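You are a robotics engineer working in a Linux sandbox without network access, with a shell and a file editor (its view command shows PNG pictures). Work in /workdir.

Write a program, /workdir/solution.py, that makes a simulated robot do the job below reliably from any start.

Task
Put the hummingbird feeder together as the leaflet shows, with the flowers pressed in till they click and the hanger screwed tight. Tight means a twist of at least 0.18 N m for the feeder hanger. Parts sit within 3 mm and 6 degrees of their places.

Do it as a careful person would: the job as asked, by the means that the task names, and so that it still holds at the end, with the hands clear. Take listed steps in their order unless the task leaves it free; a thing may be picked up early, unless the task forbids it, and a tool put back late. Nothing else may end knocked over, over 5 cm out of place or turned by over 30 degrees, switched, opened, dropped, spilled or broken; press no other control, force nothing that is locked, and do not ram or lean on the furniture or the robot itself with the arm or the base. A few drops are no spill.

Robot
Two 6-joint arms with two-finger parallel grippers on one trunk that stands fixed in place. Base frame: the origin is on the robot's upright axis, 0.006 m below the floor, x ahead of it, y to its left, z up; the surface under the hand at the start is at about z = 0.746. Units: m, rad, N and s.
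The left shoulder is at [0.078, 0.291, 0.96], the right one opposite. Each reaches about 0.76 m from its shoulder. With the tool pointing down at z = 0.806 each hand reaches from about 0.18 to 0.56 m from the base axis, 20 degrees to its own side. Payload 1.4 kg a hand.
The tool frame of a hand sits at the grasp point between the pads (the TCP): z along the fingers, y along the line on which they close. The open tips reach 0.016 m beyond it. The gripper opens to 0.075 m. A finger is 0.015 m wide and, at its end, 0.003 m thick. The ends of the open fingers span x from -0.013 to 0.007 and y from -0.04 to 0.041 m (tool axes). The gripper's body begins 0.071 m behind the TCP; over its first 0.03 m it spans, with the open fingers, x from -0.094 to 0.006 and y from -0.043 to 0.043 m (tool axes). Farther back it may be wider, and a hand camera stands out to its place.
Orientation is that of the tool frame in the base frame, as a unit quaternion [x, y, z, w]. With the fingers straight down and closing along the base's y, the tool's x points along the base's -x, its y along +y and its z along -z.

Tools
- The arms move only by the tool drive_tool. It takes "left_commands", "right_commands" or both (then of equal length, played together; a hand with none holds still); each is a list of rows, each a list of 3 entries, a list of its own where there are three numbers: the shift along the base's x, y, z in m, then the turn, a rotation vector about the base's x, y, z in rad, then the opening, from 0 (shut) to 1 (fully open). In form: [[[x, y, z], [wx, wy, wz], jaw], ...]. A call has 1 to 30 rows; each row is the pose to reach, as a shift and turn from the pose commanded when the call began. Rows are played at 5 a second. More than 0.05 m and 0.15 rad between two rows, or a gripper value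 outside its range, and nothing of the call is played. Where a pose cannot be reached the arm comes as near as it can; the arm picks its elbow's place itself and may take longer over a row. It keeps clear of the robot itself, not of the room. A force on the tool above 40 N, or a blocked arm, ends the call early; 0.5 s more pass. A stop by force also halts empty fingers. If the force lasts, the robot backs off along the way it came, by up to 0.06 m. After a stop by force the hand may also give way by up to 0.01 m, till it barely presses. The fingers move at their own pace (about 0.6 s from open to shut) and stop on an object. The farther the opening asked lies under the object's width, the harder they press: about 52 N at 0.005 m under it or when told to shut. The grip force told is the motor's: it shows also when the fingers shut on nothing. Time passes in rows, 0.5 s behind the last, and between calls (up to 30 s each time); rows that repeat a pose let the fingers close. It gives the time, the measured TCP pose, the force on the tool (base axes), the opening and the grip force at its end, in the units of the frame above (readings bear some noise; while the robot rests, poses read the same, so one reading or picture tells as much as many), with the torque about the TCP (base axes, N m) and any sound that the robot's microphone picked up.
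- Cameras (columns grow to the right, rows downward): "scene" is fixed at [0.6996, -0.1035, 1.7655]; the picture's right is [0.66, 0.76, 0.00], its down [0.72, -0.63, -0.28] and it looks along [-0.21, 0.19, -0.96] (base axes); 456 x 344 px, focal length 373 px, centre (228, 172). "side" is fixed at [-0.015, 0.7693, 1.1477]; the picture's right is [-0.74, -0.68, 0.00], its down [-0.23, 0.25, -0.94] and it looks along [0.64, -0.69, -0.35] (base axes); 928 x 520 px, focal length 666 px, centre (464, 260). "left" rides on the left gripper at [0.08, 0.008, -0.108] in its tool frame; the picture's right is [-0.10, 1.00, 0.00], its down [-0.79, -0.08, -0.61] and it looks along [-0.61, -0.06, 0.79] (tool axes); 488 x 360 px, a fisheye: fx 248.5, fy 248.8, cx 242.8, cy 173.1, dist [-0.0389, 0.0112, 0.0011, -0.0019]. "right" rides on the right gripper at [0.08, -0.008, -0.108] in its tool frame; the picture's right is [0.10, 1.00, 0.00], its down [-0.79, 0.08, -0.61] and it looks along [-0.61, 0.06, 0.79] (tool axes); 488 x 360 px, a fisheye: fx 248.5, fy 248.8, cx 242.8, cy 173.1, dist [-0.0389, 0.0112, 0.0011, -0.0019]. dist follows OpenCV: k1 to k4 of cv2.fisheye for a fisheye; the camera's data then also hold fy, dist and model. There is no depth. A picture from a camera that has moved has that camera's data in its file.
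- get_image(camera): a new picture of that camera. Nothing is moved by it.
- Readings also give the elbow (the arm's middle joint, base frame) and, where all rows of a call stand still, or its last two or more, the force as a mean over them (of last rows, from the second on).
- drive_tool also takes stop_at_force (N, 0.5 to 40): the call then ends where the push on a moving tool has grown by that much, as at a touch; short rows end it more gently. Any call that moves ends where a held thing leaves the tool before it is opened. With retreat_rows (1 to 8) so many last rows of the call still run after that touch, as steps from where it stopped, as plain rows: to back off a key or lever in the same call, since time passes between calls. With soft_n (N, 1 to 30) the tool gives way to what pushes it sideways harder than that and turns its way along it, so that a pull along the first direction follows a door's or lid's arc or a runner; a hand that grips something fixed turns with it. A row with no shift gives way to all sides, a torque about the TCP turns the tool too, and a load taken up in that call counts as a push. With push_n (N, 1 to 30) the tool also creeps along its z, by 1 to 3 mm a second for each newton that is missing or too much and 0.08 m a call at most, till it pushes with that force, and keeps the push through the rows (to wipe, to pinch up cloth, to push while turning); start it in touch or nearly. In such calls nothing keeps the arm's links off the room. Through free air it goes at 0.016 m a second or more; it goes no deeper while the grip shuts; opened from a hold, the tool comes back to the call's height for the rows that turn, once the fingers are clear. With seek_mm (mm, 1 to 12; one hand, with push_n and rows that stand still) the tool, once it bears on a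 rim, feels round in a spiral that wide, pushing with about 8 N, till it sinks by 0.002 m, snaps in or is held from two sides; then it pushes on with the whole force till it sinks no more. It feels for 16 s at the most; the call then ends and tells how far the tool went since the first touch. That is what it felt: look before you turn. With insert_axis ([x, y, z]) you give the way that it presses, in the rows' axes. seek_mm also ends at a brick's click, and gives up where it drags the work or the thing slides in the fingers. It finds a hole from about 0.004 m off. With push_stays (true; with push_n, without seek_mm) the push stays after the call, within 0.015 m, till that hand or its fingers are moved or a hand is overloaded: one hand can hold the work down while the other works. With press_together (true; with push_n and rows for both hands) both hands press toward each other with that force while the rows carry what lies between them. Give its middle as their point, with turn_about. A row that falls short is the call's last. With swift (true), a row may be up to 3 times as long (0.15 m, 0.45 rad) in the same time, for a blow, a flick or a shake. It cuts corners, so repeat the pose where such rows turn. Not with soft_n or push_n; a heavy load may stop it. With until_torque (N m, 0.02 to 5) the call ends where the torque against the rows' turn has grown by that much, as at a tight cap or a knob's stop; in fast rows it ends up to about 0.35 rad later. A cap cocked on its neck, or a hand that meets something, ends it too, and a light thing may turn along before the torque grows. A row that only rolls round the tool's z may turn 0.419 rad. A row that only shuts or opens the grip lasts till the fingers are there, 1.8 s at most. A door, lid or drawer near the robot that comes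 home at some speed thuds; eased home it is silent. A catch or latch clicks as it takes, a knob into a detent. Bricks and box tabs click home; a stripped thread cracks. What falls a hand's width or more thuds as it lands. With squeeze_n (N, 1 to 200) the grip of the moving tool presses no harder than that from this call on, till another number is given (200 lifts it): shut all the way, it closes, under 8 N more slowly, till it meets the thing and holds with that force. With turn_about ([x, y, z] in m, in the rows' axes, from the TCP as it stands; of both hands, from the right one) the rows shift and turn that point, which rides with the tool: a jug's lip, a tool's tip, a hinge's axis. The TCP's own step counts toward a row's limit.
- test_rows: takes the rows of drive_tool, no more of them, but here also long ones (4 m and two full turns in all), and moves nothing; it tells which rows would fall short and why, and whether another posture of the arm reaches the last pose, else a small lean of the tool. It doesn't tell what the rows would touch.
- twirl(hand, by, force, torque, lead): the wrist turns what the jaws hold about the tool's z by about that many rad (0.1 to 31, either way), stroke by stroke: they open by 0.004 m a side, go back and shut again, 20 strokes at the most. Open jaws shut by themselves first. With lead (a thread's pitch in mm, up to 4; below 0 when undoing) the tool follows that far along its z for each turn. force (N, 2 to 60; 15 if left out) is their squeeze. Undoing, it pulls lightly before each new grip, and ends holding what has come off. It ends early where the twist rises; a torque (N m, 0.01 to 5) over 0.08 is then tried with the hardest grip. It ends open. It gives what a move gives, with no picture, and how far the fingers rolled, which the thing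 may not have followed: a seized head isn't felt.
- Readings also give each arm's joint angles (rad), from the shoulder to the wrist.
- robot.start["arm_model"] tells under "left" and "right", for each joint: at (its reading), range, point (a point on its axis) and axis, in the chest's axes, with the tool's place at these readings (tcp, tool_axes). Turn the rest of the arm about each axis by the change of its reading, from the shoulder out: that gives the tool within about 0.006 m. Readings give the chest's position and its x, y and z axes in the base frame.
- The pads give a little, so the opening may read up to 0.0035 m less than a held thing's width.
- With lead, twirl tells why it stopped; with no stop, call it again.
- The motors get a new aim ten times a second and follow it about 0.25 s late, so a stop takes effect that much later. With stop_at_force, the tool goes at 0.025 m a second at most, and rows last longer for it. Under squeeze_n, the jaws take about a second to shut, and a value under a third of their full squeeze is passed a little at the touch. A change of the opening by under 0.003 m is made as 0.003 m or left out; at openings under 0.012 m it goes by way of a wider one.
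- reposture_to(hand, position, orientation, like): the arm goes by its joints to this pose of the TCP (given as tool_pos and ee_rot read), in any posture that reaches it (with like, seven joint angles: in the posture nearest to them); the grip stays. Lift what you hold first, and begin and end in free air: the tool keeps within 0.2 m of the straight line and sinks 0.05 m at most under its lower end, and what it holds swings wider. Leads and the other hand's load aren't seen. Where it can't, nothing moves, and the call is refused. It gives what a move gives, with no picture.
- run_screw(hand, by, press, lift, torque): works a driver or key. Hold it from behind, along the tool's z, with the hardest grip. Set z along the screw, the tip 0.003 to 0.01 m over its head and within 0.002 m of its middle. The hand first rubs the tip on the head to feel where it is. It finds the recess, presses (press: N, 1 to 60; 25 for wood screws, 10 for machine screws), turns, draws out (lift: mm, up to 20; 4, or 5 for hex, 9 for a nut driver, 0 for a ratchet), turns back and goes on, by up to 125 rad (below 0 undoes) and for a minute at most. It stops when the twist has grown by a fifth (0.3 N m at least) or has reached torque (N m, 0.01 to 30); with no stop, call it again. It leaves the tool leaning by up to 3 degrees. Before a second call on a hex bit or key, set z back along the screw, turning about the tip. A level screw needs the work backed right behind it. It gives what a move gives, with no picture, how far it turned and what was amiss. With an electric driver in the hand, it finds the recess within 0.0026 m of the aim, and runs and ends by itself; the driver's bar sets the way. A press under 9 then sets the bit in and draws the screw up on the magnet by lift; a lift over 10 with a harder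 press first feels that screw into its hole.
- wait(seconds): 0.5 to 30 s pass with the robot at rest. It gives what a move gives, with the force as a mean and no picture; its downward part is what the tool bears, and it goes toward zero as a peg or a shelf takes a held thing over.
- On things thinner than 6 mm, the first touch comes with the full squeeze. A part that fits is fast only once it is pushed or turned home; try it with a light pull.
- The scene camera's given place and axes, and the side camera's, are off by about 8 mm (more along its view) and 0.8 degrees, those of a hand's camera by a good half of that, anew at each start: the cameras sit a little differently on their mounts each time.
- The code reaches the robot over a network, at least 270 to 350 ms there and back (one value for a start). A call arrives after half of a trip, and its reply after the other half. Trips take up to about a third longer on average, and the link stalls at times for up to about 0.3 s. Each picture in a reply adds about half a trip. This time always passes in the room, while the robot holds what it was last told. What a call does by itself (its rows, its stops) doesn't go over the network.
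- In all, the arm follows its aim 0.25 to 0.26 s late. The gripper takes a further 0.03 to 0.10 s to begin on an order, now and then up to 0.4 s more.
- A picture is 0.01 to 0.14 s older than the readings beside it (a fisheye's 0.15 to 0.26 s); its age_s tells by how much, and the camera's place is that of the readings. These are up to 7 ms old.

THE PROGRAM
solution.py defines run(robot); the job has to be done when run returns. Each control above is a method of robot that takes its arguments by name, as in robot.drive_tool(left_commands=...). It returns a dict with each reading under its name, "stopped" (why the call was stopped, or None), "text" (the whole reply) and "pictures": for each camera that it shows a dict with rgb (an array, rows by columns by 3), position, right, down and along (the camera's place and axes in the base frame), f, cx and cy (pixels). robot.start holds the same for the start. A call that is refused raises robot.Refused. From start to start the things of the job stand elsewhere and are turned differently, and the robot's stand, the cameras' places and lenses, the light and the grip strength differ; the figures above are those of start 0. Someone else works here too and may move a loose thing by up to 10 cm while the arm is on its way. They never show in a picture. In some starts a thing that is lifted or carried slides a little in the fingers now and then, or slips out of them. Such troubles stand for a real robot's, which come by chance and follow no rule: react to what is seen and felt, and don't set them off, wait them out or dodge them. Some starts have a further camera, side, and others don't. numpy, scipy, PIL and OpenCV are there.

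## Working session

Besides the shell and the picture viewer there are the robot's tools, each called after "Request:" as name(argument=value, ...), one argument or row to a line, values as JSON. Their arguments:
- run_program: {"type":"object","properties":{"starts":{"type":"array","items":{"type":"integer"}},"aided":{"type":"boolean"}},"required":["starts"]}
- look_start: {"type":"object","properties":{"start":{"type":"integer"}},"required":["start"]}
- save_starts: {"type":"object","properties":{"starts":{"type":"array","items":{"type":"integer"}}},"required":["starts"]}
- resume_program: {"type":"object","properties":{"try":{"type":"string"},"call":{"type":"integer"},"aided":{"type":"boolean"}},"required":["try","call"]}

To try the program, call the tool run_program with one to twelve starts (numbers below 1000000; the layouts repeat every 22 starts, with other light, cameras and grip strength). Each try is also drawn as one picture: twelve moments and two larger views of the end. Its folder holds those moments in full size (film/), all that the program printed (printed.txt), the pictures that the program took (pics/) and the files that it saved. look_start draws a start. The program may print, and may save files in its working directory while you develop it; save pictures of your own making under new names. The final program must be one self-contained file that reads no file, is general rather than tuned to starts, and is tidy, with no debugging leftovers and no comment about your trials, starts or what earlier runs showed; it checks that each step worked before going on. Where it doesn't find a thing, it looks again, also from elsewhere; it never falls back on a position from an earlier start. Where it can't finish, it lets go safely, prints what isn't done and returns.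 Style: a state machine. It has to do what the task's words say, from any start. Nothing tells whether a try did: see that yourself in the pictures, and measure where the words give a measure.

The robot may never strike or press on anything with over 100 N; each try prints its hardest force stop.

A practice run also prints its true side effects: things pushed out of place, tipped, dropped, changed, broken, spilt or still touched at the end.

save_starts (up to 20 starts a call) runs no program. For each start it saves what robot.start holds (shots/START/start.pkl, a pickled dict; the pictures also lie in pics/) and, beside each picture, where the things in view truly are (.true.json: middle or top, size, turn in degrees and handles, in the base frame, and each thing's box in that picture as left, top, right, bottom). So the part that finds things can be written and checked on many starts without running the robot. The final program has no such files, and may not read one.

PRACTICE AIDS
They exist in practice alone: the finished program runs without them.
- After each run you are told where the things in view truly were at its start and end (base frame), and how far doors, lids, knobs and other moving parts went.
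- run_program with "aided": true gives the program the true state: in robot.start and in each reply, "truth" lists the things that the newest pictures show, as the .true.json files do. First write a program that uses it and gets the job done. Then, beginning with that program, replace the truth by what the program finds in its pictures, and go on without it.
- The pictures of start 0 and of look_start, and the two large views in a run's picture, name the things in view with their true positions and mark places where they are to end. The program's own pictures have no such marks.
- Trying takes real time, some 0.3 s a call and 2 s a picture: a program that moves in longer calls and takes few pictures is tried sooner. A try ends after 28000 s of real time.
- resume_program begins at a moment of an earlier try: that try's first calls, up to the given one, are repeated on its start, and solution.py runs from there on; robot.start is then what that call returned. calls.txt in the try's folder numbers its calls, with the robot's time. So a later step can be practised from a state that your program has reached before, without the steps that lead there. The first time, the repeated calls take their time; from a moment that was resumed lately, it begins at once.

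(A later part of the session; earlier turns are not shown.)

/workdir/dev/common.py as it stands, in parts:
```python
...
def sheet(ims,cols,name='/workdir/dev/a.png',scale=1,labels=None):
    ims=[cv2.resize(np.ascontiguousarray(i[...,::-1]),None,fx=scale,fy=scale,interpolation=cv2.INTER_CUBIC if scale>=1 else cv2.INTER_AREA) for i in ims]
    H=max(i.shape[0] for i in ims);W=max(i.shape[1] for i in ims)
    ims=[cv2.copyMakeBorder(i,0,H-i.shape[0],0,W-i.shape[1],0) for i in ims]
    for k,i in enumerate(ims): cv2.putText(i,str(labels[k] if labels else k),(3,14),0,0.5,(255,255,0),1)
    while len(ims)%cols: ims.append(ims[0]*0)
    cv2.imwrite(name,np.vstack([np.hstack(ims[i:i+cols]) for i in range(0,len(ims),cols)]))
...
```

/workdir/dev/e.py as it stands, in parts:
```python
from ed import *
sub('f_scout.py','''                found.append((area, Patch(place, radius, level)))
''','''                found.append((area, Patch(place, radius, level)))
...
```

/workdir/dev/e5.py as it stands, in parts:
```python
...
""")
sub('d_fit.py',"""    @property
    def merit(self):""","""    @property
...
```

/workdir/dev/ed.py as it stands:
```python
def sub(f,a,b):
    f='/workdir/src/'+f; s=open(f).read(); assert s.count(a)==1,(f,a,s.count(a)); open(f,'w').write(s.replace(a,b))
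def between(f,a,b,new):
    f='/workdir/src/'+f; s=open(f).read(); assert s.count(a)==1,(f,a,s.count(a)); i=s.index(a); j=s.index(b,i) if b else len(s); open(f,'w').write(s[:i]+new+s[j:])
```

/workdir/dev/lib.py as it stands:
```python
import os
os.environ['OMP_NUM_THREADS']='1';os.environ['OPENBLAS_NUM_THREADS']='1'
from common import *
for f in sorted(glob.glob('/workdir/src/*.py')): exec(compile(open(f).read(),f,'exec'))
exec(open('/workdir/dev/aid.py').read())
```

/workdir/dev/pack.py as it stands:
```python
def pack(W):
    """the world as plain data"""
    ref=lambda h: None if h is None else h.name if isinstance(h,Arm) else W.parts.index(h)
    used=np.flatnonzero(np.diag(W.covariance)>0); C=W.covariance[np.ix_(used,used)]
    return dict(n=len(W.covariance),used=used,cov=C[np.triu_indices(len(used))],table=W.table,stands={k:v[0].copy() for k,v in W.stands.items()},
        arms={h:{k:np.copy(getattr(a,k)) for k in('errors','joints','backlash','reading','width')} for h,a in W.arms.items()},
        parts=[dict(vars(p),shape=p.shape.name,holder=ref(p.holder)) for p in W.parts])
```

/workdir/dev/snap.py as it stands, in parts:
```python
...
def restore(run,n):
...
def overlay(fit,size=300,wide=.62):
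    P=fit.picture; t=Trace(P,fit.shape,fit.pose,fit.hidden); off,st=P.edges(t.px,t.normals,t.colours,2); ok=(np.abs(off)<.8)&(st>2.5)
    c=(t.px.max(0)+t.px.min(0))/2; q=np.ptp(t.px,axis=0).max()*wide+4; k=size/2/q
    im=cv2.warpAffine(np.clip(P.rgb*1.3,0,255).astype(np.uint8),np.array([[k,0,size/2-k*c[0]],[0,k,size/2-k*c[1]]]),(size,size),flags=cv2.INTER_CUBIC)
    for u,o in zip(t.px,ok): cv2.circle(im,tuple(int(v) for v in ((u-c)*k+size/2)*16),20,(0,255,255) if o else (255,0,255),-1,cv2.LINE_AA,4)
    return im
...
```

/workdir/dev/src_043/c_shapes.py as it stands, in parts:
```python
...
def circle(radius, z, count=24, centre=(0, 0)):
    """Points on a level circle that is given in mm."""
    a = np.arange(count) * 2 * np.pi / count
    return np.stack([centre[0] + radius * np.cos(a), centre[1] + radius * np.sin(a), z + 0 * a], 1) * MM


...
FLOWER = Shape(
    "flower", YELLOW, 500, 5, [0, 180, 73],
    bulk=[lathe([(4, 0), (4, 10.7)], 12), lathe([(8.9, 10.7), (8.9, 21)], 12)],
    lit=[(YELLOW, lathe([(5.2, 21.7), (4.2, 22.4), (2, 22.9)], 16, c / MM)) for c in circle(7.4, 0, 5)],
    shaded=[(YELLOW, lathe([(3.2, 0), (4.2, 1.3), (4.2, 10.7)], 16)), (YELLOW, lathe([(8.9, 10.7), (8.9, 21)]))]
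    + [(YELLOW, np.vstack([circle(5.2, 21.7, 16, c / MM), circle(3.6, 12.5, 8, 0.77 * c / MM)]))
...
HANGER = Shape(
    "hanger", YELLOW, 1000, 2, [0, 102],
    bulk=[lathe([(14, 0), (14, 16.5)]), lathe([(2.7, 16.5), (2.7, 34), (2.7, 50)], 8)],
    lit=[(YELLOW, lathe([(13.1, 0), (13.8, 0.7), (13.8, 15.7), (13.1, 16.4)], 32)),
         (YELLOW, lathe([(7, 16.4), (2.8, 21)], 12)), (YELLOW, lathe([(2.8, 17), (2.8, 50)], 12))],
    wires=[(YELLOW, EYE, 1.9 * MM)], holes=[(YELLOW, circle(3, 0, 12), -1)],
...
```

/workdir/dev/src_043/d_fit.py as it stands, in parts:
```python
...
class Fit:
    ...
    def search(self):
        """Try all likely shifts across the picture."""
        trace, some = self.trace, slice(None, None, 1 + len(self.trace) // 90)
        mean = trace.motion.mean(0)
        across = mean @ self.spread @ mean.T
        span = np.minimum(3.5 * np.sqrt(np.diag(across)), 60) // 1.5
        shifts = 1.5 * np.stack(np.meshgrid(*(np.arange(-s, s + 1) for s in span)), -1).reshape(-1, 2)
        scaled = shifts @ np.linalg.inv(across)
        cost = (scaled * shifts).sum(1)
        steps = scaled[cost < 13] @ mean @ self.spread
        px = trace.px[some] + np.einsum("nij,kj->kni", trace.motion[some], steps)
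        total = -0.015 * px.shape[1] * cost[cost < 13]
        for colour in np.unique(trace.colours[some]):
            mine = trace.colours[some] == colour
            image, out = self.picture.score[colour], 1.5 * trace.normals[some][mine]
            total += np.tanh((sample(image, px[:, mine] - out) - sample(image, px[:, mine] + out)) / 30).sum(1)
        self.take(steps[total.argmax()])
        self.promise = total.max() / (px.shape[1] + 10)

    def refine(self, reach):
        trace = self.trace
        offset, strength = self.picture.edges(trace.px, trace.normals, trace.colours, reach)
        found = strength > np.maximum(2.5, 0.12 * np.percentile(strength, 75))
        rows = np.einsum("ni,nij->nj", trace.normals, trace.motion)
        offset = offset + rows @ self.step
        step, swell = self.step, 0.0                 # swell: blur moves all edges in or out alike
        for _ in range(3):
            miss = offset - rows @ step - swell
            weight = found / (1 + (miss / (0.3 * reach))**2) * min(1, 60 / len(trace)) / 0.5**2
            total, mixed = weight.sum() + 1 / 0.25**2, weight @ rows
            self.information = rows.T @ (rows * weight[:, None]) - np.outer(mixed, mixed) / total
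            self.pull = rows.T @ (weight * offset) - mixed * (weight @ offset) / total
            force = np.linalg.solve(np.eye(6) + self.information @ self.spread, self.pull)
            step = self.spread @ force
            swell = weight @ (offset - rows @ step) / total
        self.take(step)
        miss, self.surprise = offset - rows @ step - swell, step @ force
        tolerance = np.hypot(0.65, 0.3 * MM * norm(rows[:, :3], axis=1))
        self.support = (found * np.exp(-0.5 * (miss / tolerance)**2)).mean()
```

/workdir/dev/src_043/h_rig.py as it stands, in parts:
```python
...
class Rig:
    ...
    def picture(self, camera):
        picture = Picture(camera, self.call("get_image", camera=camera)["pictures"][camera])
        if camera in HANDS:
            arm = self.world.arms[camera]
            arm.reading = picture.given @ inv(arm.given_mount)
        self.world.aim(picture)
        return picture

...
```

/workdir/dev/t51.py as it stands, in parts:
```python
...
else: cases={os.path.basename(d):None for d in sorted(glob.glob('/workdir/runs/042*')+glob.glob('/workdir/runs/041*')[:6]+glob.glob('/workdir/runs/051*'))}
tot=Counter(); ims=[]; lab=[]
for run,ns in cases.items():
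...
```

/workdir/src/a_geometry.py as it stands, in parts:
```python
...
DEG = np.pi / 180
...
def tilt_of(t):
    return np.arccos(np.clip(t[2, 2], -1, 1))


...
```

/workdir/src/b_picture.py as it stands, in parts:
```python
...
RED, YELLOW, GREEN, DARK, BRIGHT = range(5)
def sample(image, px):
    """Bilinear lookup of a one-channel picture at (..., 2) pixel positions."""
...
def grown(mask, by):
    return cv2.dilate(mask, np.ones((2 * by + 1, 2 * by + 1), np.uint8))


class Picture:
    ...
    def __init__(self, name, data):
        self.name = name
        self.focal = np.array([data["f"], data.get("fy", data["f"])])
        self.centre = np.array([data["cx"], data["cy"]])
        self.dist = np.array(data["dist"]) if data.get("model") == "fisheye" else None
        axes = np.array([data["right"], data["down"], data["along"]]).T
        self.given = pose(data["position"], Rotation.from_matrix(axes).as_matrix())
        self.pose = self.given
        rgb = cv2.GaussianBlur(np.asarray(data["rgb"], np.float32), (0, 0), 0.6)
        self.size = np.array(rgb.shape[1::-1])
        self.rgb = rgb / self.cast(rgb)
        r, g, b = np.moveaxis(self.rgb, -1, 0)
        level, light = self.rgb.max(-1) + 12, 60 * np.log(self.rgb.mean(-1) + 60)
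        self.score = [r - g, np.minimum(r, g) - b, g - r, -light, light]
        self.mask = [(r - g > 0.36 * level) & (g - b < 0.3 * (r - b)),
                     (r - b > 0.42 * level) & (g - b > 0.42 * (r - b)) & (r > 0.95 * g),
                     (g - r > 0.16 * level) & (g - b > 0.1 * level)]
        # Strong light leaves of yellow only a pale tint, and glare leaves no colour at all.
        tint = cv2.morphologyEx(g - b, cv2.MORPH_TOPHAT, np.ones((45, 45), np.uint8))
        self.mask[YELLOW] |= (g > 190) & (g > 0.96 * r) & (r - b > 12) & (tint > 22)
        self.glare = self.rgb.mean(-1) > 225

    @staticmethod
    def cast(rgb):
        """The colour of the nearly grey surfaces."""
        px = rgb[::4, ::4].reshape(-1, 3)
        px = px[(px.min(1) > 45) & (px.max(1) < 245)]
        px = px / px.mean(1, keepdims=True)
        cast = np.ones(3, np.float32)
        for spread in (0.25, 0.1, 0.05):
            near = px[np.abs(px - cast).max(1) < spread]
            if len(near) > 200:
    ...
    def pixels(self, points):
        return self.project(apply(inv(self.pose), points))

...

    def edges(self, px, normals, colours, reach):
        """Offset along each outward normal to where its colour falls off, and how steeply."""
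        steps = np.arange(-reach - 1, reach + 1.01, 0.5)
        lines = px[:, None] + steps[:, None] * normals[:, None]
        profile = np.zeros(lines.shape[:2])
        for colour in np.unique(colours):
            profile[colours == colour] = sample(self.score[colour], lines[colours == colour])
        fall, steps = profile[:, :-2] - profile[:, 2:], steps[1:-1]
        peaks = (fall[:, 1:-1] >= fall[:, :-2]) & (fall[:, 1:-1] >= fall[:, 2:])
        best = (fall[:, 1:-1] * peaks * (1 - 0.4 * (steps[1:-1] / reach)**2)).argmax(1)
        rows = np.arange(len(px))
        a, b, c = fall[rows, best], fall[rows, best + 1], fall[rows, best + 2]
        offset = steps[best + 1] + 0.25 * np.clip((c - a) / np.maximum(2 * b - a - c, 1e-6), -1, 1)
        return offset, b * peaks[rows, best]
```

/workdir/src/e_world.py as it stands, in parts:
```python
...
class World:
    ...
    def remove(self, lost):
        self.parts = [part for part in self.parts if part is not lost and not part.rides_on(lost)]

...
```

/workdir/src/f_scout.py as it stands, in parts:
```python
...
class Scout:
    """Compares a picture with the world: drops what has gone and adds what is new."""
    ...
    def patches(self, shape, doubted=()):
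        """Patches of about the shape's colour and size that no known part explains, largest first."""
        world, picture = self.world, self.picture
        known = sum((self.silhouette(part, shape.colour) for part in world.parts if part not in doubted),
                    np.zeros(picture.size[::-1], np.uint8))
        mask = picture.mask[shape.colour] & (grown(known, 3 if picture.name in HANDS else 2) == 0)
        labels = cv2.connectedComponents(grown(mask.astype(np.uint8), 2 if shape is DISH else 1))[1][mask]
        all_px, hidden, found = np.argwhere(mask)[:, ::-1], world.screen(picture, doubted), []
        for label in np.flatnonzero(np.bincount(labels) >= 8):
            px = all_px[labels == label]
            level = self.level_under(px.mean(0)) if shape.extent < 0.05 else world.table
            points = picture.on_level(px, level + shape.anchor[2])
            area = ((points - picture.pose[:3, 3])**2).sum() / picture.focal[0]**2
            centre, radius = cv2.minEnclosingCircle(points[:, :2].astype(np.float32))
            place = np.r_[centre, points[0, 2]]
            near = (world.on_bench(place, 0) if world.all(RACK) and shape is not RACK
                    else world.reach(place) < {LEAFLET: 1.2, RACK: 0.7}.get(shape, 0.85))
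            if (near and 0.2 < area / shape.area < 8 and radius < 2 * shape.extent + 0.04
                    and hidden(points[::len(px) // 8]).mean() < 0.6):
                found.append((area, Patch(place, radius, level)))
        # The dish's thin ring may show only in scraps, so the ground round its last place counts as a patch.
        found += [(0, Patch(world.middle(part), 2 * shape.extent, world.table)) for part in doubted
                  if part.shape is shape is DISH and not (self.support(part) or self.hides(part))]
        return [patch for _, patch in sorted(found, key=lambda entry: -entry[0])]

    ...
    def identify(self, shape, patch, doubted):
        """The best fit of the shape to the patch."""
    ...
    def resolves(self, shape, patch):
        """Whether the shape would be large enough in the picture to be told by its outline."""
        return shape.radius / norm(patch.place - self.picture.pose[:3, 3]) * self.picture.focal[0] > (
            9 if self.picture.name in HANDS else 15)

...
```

```bash
cd /workdir/dev && tail -8 n0.txt; cp -r ../src src_053; python3 - <<'E'
from ed import *
sub('b_picture.py',"""        self.glare = self.rgb.mean(-1) > 225
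""","""        self.glare = self.rgb.mean(-1) > 225
        self.white = self.rgb.mean(-1) > 240
        self.bleach = np.clip(self.rgb.mean(-1) - 205, 0, 40) * grown(self.white.astype(np.uint8), 2)
""")
between('b_picture.py',"    def edges(self","        peaks =",'''    def fall(self, colour, inner, outer):
        """How much a colour falls off between pixels; yellow that is bleached white ends where the white ends."""
        fall = sample(self.score[colour], inner) - sample(self.score[colour], outer)
        if colour == YELLOW:
            dimming = sample(self.bleach, inner) - sample(self.bleach, outer)
            fall = np.where(dimming > 0, np.maximum(fall, dimming), fall)
        return fall

    def edges(self, px, normals, colours, reach):
        """Offset along each outward normal to where its colour falls off, and how steeply."""
        steps = np.arange(-reach - 1, reach + 1.01, 0.5)
        lines = px[:, None] + steps[:, None] * normals[:, None]
        fall, steps = np.zeros((len(px), len(steps) - 2)), steps[1:-1]
        for colour in np.unique(colours):
            mine = colours == colour
            fall[mine] = self.fall(colour, lines[mine, :-2], lines[mine, 2:])
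''')
sub('d_fit.py',"""            image, out = self.picture.score[colour], 1.5 * trace.normals[some][mine]
            total += np.tanh((sample(image, px[:, mine] - out) - sample(image, px[:, mine] + out)) / 30).sum(1)
""","""            out = 1.5 * trace.normals[some][mine]
            total += np.tanh(self.picture.fall(colour, px[:, mine] - out, px[:, mine] + out) / 30).sum(1)
""")
sub('d_fit.py',"""        self.support = (found * np.exp(-0.5 * (miss / tolerance)**2)).mean()
""","""        hits = found * np.exp(-0.5 * (miss / tolerance)**2)
        blank = np.minimum(*(sample(self.picture.white, trace.px + side * trace.normals) for side in (1.5, -1.5)))
        self.support = hits.mean() / (1 - min((blank * (1 - hits)).mean(), 0.4))
""")
E
sed -n 95,125p ../src/b_picture.py; time python3 t51.py g v
```

```text
042_start6045 {'Nok': 11, 'false': 0, 'Nmiss': 3} 
042_start6046 {'false': 0, 'Nok': 10} 
042_start6047 {'Nok': 4, 'false': 0, 'Nmiss': 1} 
042_start6048 {'Nok': 11, 'false': 1} 30:Ff73/58
051_start113 {'Nok': 9, 'false': 0, 'Nmiss': 1, 'Gmiss': 1} 65:-
051_start20006 {'false': 0, 'Nok': 1, 'Gmiss': 2} 283:- 283:-
051_start20012 {'false': 1, 'Nmiss': 2, 'Nok': 8} 103:Ff73/61
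051_start20019 {'Nok': 4, 'false': 0, 'Gmiss': 3} 32:- 139:- 176:-
        return inside

    def fall(self, colour, inner, outer):
        """How much a colour falls off between pixels; yellow that is bleached white ends where the white ends."""
        fall = sample(self.score[colour], inner) - sample(self.score[colour], outer)
        if colour == YELLOW:
            dimming = sample(self.bleach, inner) - sample(self.bleach, outer)
            fall = np.where(dimming > 0, np.maximum(fall, dimming), fall)
        return fall

    def edges(self, px, normals, colours, reach):
        """Offset along each outward normal to where its colour falls off, and how steeply."""
        steps = np.arange(-reach - 1, reach + 1.01, 0.5)
        lines = px[:, None] + steps[:, None] * normals[:, None]
        fall, steps = np.zeros((len(px), len(steps) - 2)), steps[1:-1]
        for colour in np.unique(colours):
            mine = colours == colour
            fall[mine] = self.fall(colour, lines[mine, :-2], lines[mine, 2:])
        peaks = (fall[:, 1:-1] >= fall[:, :-2]) & (fall[:, 1:-1] >= fall[:, 2:])
        best = (fall[:, 1:-1] * peaks * (1 - 0.4 * (steps[1:-1] / reach)**2)).argmax(1)
        rows = np.arange(len(px))
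        a, b, c = fall[rows, best], fall[rows, best + 1], fall[rows, best + 2]
        offset = steps[best + 1] + 0.25 * np.clip((c - a) / np.maximum(2 * b - a - c, 1e-6), -1, 1)
        return offset, b * peaks[rows, best]


042_start6047 {'Gok': 2, 'Nok': 2, 'false': 0} 52:71 54:75
044_start7019 {'Gok': 2, 'false': 0, 'Nok': 1} 35:55 356:53
051_start113 {'Gmiss': 8, 'Nok': 12, 'Nmiss': 1, 'false': 1, 'Gok': 4} 25:- 31:- 38:79 42:77 63:- 65:- 65:Ff73/75 67:- 269:62 273:- 280:- 301:- 303:63
051_start20006 {'Nok': 19, 'Gmiss': 35, 'false': 1, 'Gok': 35, 'Nmiss': 1} 25:- 27:50 27:- 36:- 36:- 38:- 38:83 38:82 40:81 40:83 40:- 61:- 61:- 61:- 65:- 74:- 79:- 79:Ff180/68 83:- 161:48 161:0 163:0 163:48 167:52 167:77 171:51 171:66 197:- 197:- 197:- 199:- 199:- 199:- 202:- 202:- 202:- 206:- 206:- 281:74 281:76 283:82 283:75 288:- 288:- 291:82 291:83 293:81 293:84 295:- 299:84 371:- 392:81 394:77 396:68 399:81 403:84 405:- 416:81 418:70 420:80 427:- 436:83 438:68 440:76 447:- 456:- 477:- 498:79 500:70 502:- 521:-
051_start20019 {'Nok': 26, 'Gmiss': 19, 'false': 0, 'Gok': 2} 26:- 32:- 39:- 49:73 51:- 68:- 70:- 137:- 139:- 142:- 150:- 160:- 174:- 176:- 179:- 188:- 197:- 200:- 202:- 204:89 208:-
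051_start49 {'Gmiss': 6, 'false': 2, 'Nok': 12, 'Gok': 8} 14:- 25:- 25:Ff0/60 31:- 33:79 35:- 52:- 55:- 55:Ff73/70 71:58 73:50 75:81 79:50 116:62 118:70 257:77
051_start7019 {'Gok': 1, 'false': 0} 53:71
051_start900031 {'Nok': 12, 'Gok': 3, 'false': 1, 'Gmiss': 12} 26:70 33:- 54:- 58:- 62:- 62:80 264:74 266:- 287:- 291:- 295:- 312:- 329:- 333:- 337:- 337:Ff73/67
{'Gok': 57, 'Nok': 84, 'Gmiss': 80, 'Nmiss': 2, 'false': 5}
real	5m36.185s
user	5m32.239s
sys	0m0.924s
```

View /workdir/dev/a.png

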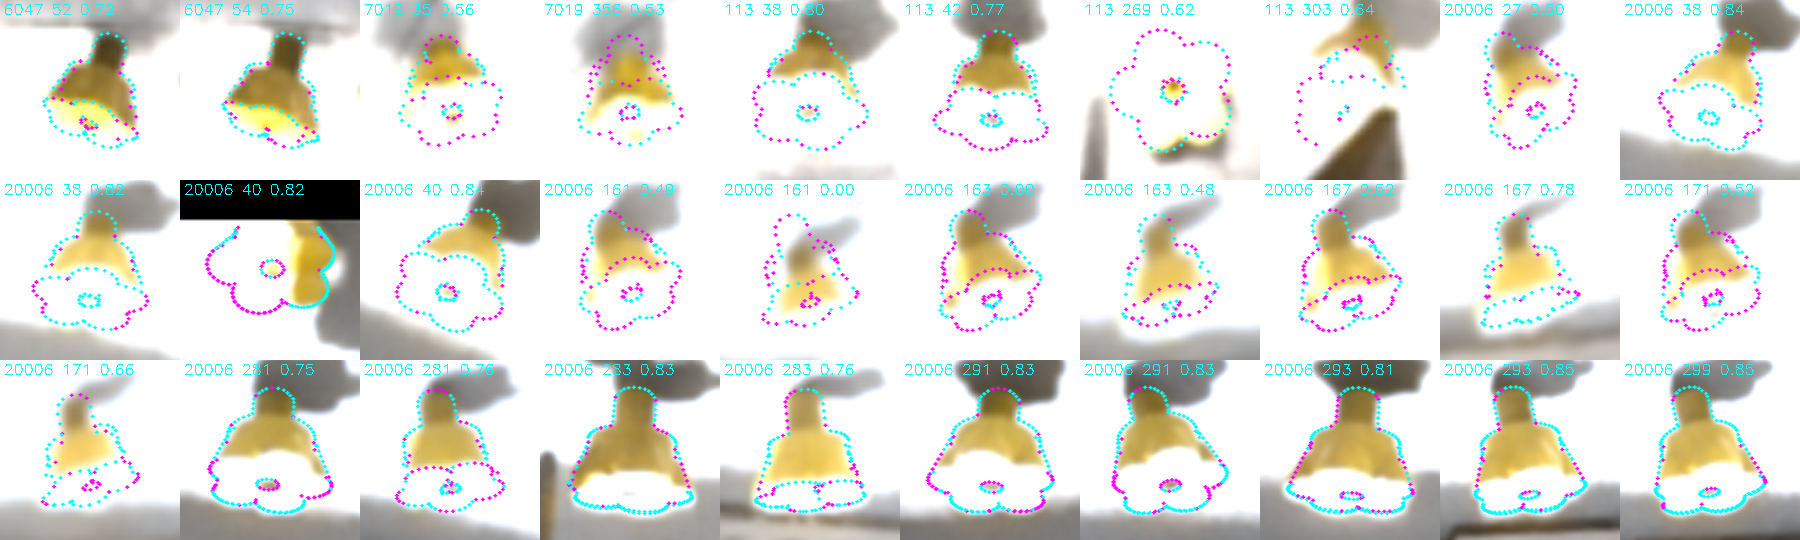

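```bash
cd /workdir/dev && tail -5 n0.txt; python3 - <<'E'
from ed import *
sub('f_scout.py',"""            if (near and 0.2 < area / shape.area < 8 and radius < 2 * shape.extent + 0.04
""","""            least = 0.04 if shape is FLOWER and sample(picture.white, picture.pixels(place + circle(10, 0))).mean() > 0.25 else 0.2
            if (near and least < area / shape.area < 8 and radius < 2 * shape.extent + 0.04
""")
E
sed -i 's/^tot=Counter(); ims/if os.environ.get("HALF"): cases={r:v for r,v in cases.items() if ("20006" in r or "6047" in r)==(os.environ["HALF"]=="a")}\ntot=Counter(); ims/' t51.py
(HALF=a python3 t51.py g > ga.txt &); time HALF=b python3 t51.py g v; sleep 20; cat ga.txt
```

```text
051_start29 {'Nok': 12, 'false': 1, 'Nmiss': 1} 117:Ff73/58
051_start49 {'false': 1, 'Gmiss': 3, 'Nok': 3, 'Nmiss': 1} 33:- 55:- 75:- 75:Ff73/48
051_start7019 {'false': 1, 'Nmiss': 5, 'Nok': 8, 'Gmiss': 1} 31:Ff73/60 53:-
051_start900031 {'false': 0, 'Gmiss': 2, 'Gok': 1, 'Nok': 4} 62:- 62:80 264:-
{'Nok': 177, 'false': 6, 'Nmiss': 21, 'Gmiss': 12, 'Gok': 1}
044_start7019 {'Gok': 2, 'false': 0, 'Nok': 1} 35:55 356:53
051_start113 {'Gok': 11, 'Nok': 12, 'Nmiss': 1, 'false': 1, 'Gmiss': 1} 25:80 31:78 38:79 42:77 63:81 65:- 65:Ff73/75 67:72 269:62 273:80 280:81 301:82 303:63
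051_start20019 {'Gok': 18, 'Nok': 24, 'false': 1, 'Gmiss': 3} 26:79 32:82 39:81 49:73 51:- 68:- 70:0 137:84 139:79 142:63 150:80 160:85 174:74 176:78 179:71 188:84 197:83 197:Ff0/0 200:84 202:- 204:89 208:87
051_start49 {'Gok': 13, 'false': 2, 'Nok': 12, 'Gmiss': 1} 14:87 25:- 25:Ff0/60 31:0 33:79 35:83 52:83 55:72 55:Ff73/70 71:58 73:50 75:81 79:50 116:62 118:70 257:77
051_start7019 {'Gok': 1, 'false': 0} 53:71
051_start900031 {'Nok': 12, 'Gok': 7, 'false': 7, 'Gmiss': 8} 26:70 33:87 54:53 58:- 58:Ff180/73 62:- 62:80 264:74 266:- 266:Ff180/72 287:- 287:Ff0/53 291:- 291:Ff180/76 295:53 312:83 329:- 329:Ff0/48 333:- 333:Ff180/73 337:- 337:Ff73/67
{'Gok': 52, 'Nok': 61, 'Nmiss': 1, 'false': 11, 'Gmiss': 13}
042_start6047 {'Gok': 2, 'Nok': 2, 'false': 0} 52:71 54:75
051_start20006 {'Nok': 19, 'Gmiss': 21, 'false': 11, 'Gok': 49, 'Nmiss': 1} 25:- 27:50 27:77 36:- 36:- 36:Ff73/60 36:Ff73/65 38:88 38:83 38:82 40:81 40:83 40:70 61:- 61:76 61:0 61:Ff180/66 65:- 65:Ff180/57 65:Ff73/67 74:- 74:Ff180/74 79:- 79:Ff180/68 83:- 161:48 161:0 163:0 163:48 167:52 167:77 171:51 171:66 197:- 197:- 197:- 199:- 199:- 199:80 199:Ff180/83 202:63 202:- 202:76 206:- 206:56 206:Ff180/80 281:74 281:76 283:82 283:75 288:79 288:81 291:82 291:83 293:81 293:84 295:- 299:84 371:- 371:Ff73/64 392:81 394:77 396:68 399:81 403:84 405:83 416:81 418:70 420:80 427:- 436:83 438:68 440:76 447:81 456:80 477:- 477:Ff73/61 498:79 500:70 502:- 521:-
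{'Gok': 51, 'Nok': 21, 'Gmiss': 21, 'false': 11, 'Nmiss': 1}
real	5m6.949s
user	4m56.441s
sys	0m3.838s
```

View /workdir/dev/a.png

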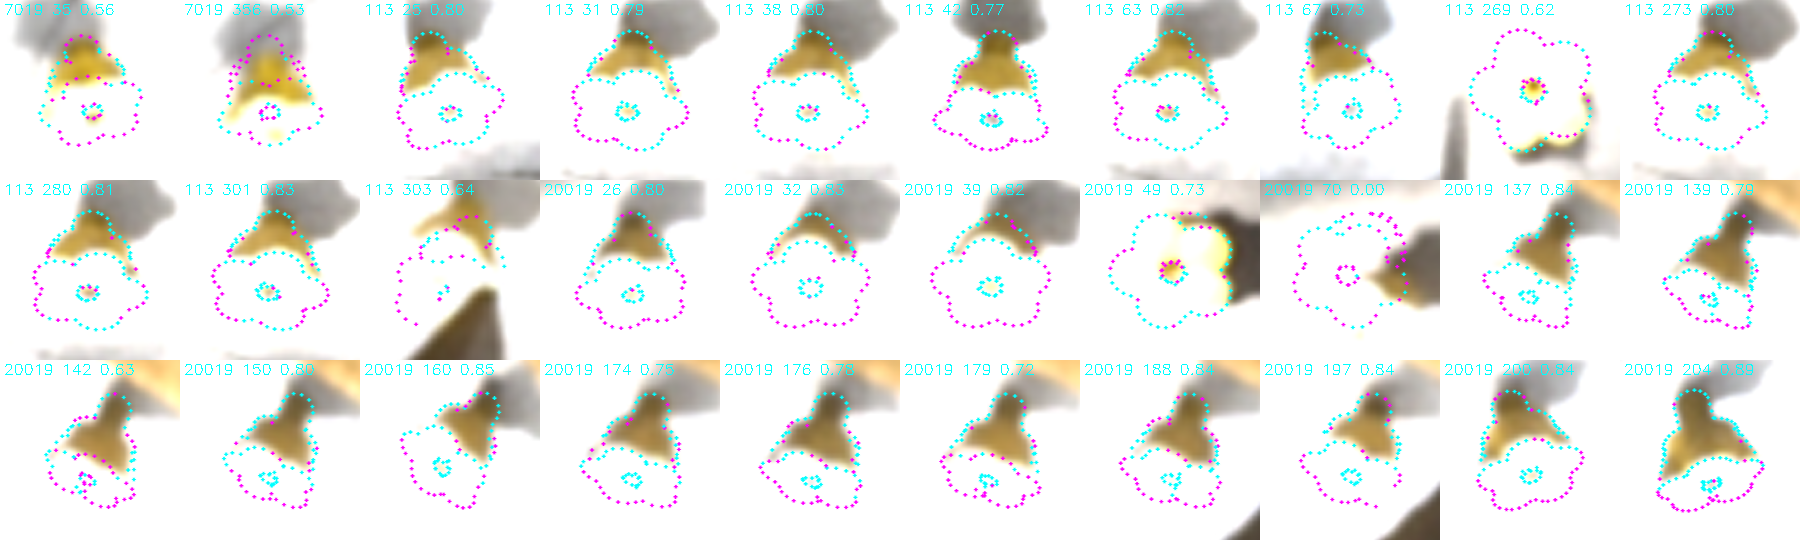

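```bash
cd /workdir/dev && cat > t52.py <<'E'
from snap import *
ims=[];lab=[]
for a in sys.argv[1:]:
    run,n=a.split(':'); J,P=restore('051_start'+run,int(n)); W=J.world
    for p in [p for p in W.parts if p.shape in (FLOWER,HANGER) and p.holder is None]: W.remove(p)
    W.fallen=set(); sc=Scout(W,P)
    ps=[p for p in sc.patches(FLOWER) if sample(P.white,P.pixels(p.place+circle(10,0))).mean()>.25 and sc.resolves(FLOWER,p)]
    if not ps: continue
    g=sc.guesses
    for k in range(3):
        sc.guesses=lambda s,p:[list(g(s,p))[k]]
        f=sc.identify(FLOWER,ps[0],[]); ims.append(overlay(f,200,.8)); lab.append(f'{a} t{tilt_of(f.pose)/DEG:.0f} {f.support:.2f}')
sheet(ims,9,labels=lab)
E
python3 t52.py 900031:58 900031:266 900031:291 900031:337 900031:287 900031:54 20006:199 20006:206 20006:74 20006:79 49:55 113:65
```

```text
(no output)
```

View /workdir/dev/a.png

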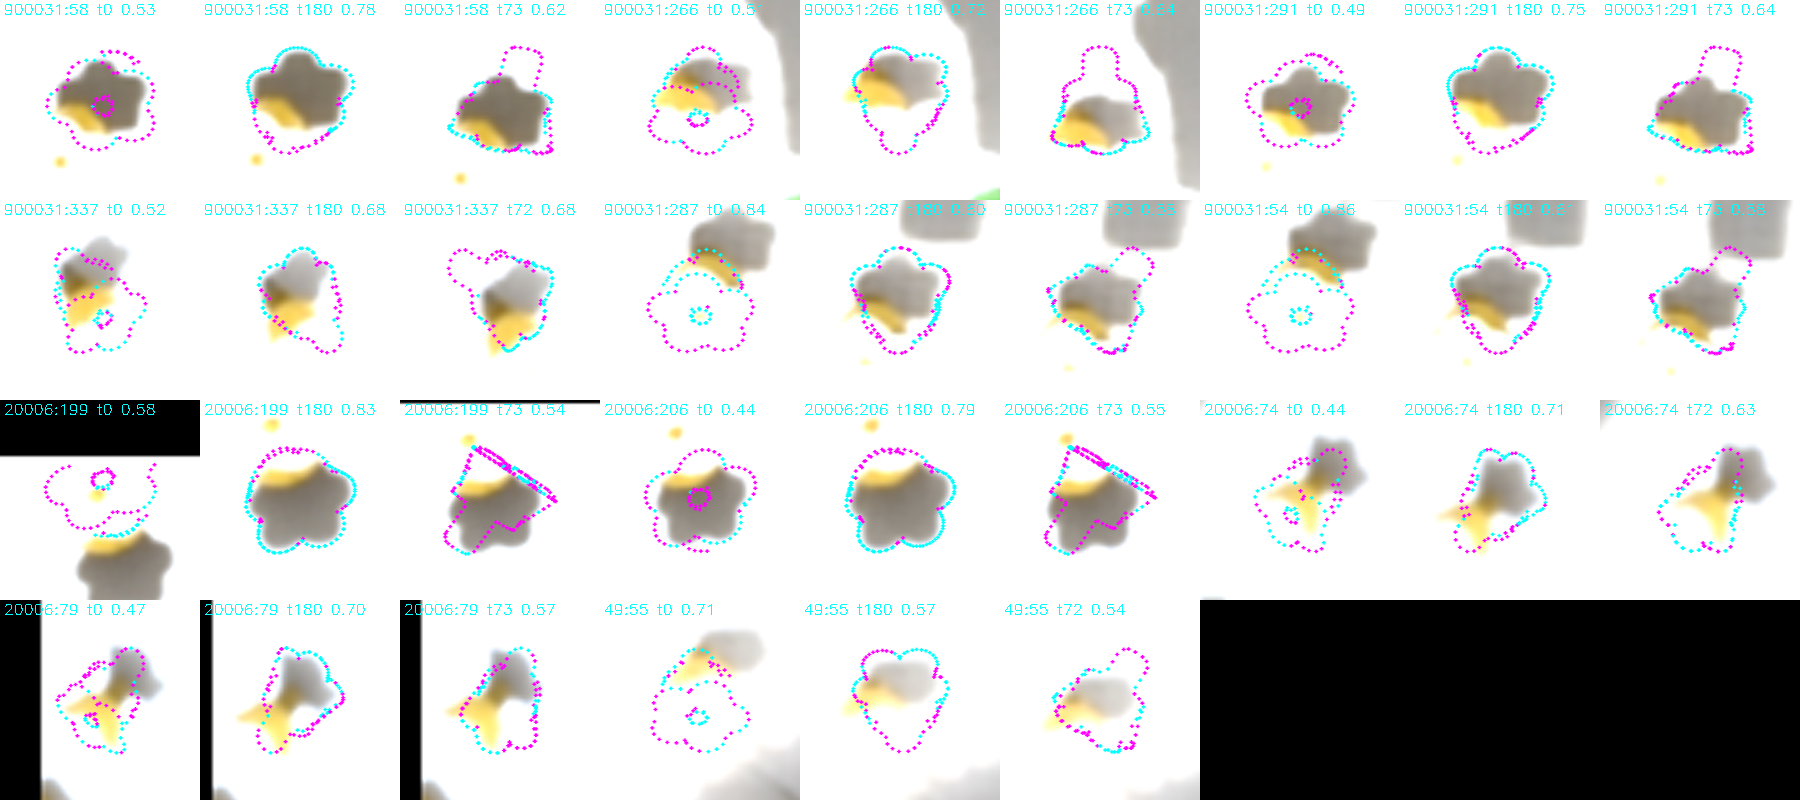

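```bash
cd /workdir/dev && python3 - <<'E'
from ed import *
sub('b_picture.py',"""        self.rgb = rgb / self.cast(rgb)
""","""        cast = self.cast(rgb)
        self.rgb = rgb / cast
""")
sub('b_picture.py',"np.minimum(r, g) - b, g - r","np.minimum(r, g) - np.minimum(b, 255 / cast.max()), g - r")
E
python3 t52.py 900031:58 900031:266 900031:291 900031:337 900031:287 900031:54 20006:199 20006:206 20006:74 20006:79 49:55 113:65
```

```text
(no output)
```

View /workdir/dev/a.png

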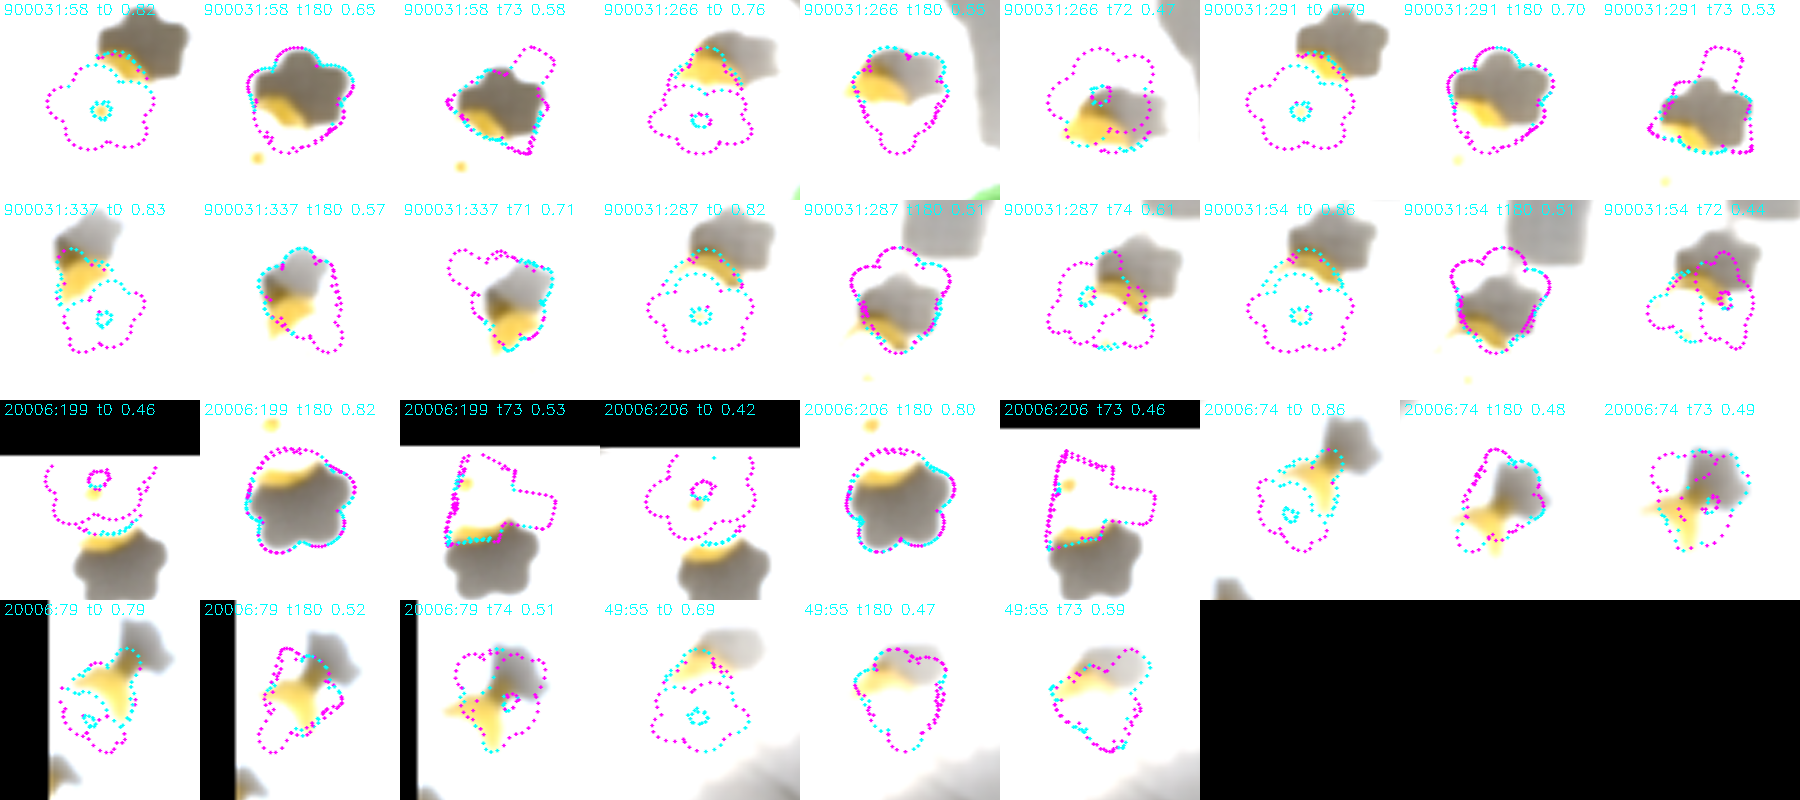

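```bash
cd /workdir/dev && python3 - <<'E'
from ed import *
sub('b_picture.py',"np.maximum(fall, dimming), fall)","np.maximum(fall, dimming), fall + 0.2 * dimming)")
E
python3 t52.py 900031:58 900031:266 900031:291 900031:337 900031:287 900031:54 20006:199 20006:206 20006:74 20006:79 49:55 113:65; python3 - <<'E'
from snap import *
J,P=restore('051_start20006',206); W=J.world
for p in [p for p in W.parts if p.shape in (FLOWER,HANGER) and p.holder is None]: W.remove(p)
sc=Scout(W,P); p=[p for p in sc.patches(FLOWER) if sample(P.white,P.pixels(p.place+circle(10,0))).mean()>.25][0]
u,v=P.pixels(p.place).astype(int); np.set_printoptions(linewidth=250)
print(P.rgb[v+12,u-20:u+26].T.astype(int)); print(P.score[YELLOW][v+12,u-20:u+26].astype(int))
E
```

```text
[[231 231 232 232 232 232 232 232 231 225 197 163 138 124 118 116 113 110 108 107 107 105 104 104 105 105 106 107 108 109 109 109 110 113 116 122 142 179 215 230 232 232 232 232 232 232]
 [250 250 250 250 250 250 250 250 249 238 202 162 133 119 113 110 106 103 101 100 100  99  98  98  99 100 101 102 103 104 104 105 105 107 110 117 141 184 227 247 250 250 250 250 250 250]
 [287 287 287 288 288 288 287 286 279 258 211 160 126 109 103 100  97  94  92  92  92  91  89  90  91  92  93  94  95  97  97  97  98 100 103 111 137 188 242 273 283 287 288 288 288 288]]
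[  0   0   0   0   0   0   0   0   0  -6 -13   1   6   9   9   9   9   9   9   8   7   7   8   8   8   7   8   7   7   7   7   7   7   6   7   6   3  -8 -16  -2   0   0   0   0   0   0]
```

View /workdir/dev/a.png

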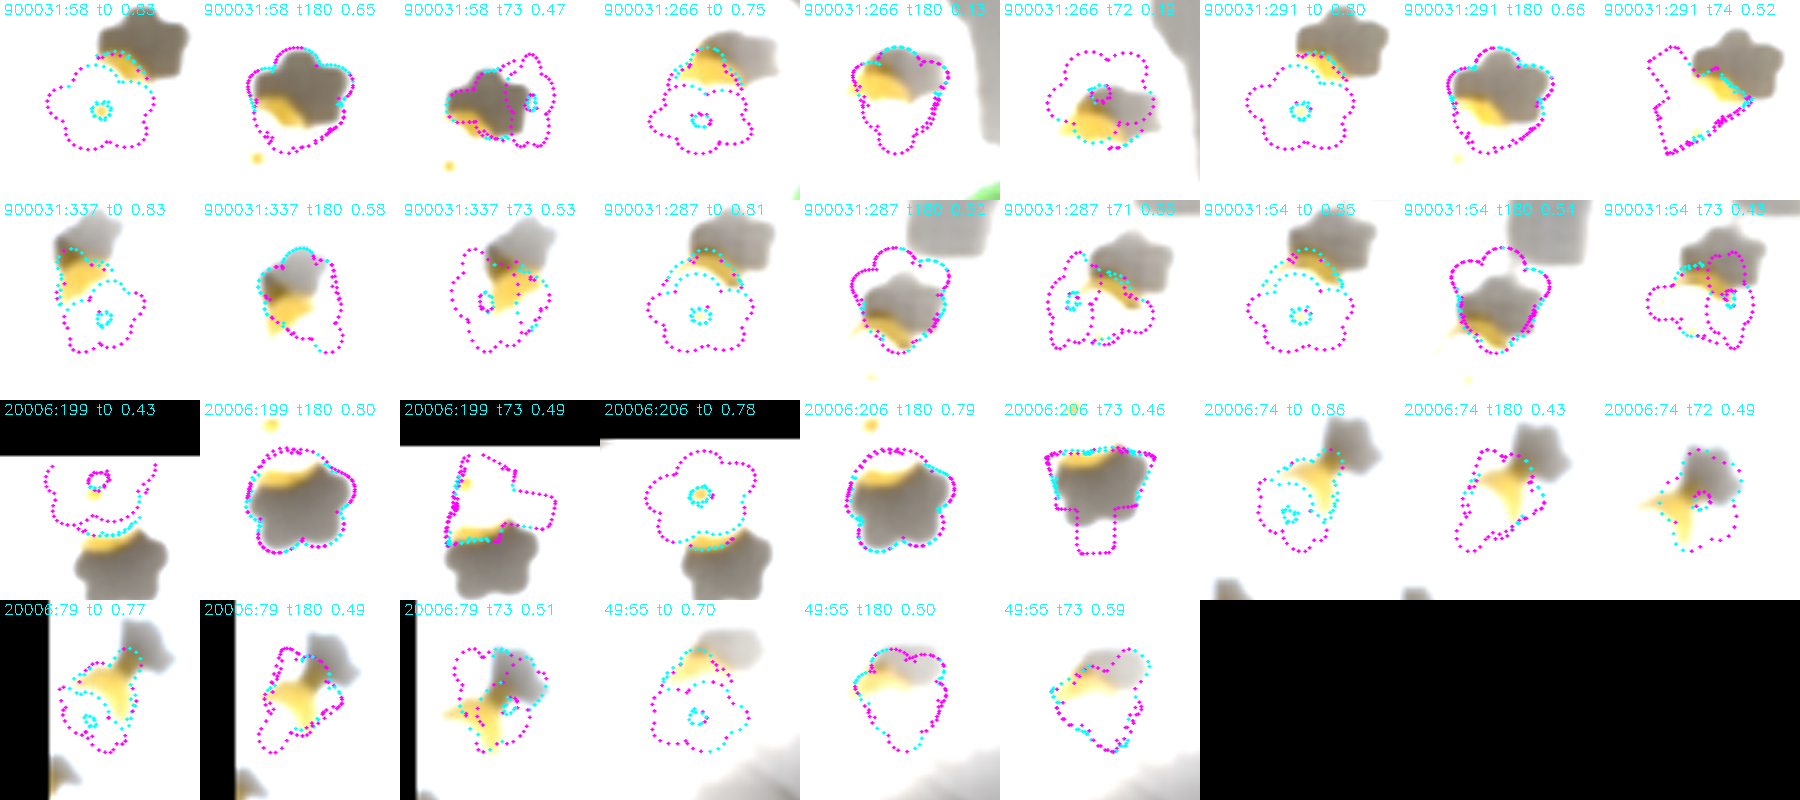

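```bash
cd /workdir/dev && python3 - <<'E'
from ed import *
sub('b_picture.py',"np.maximum(fall, dimming), fall + 0.2 * dimming)","np.maximum(fall, dimming), fall)")
sub('b_picture.py',"""        cast = self.cast(rgb)
        self.rgb = rgb / cast
""","""        self.rgb = rgb / self.cast(rgb)
""")
sub('b_picture.py',"np.minimum(r, g) - np.minimum(b, 255 / cast.max()), g - r","np.minimum(r, g) - b, g - r")
between('b_picture.py',"        self.glare =","    @staticmethod\n    def cast",'''        self.glare, self.white = self.rgb.mean(-1) > 225, self.rgb.mean(-1) > 240
        from_white = cv2.distanceTransform(np.uint8(~self.white), cv2.DIST_L2, 3).clip(0, 200)
        self.bleach = np.clip(self.rgb.mean(-1) - 205, 0, 40) * (from_white < 3)
        self.score[YELLOW] = np.maximum(self.score[YELLOW], 12 - 2 * from_white)       # shadows in glare are not yellow

''')
E
sed -n 30,52p ../src/b_picture.py; python3 t52.py 900031:58 900031:266 900031:291 900031:337 900031:287 900031:54 20006:199 20006:206 20006:74 20006:79 49:55 113:65
```

```text
        self.given = pose(data["position"], Rotation.from_matrix(axes).as_matrix())
        self.pose = self.given
        rgb = cv2.GaussianBlur(np.asarray(data["rgb"], np.float32), (0, 0), 0.6)
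        self.size = np.array(rgb.shape[1::-1])
        self.rgb = rgb / self.cast(rgb)
        r, g, b = np.moveaxis(self.rgb, -1, 0)
        level, light = self.rgb.max(-1) + 12, 60 * np.log(self.rgb.mean(-1) + 60)
        self.score = [r - g, np.minimum(r, g) - b, g - r, -light, light]
        self.mask = [(r - g > 0.36 * level) & (g - b < 0.3 * (r - b)),
                     (r - b > 0.42 * level) & (g - b > 0.42 * (r - b)) & (r > 0.95 * g),
                     (g - r > 0.16 * level) & (g - b > 0.1 * level)]
        # Strong light leaves of yellow only a pale tint, and glare leaves no colour at all.
        tint = cv2.morphologyEx(g - b, cv2.MORPH_TOPHAT, np.ones((45, 45), np.uint8))
        self.mask[YELLOW] |= (g > 190) & (g > 0.96 * r) & (r - b > 12) & (tint > 22)
        self.glare, self.white = self.rgb.mean(-1) > 225, self.rgb.mean(-1) > 240
        from_white = cv2.distanceTransform(np.uint8(~self.white), cv2.DIST_L2, 3).clip(0, 200)
        self.bleach = np.clip(self.rgb.mean(-1) - 205, 0, 40) * (from_white < 3)
        self.score[YELLOW] = np.maximum(self.score[YELLOW], 12 - 2 * from_white)       # shadows in glare are not yellow

    @staticmethod
    def cast(rgb):
        """The colour of the nearly grey surfaces."""
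        px = rgb[::4, ::4].reshape(-1, 3)
```

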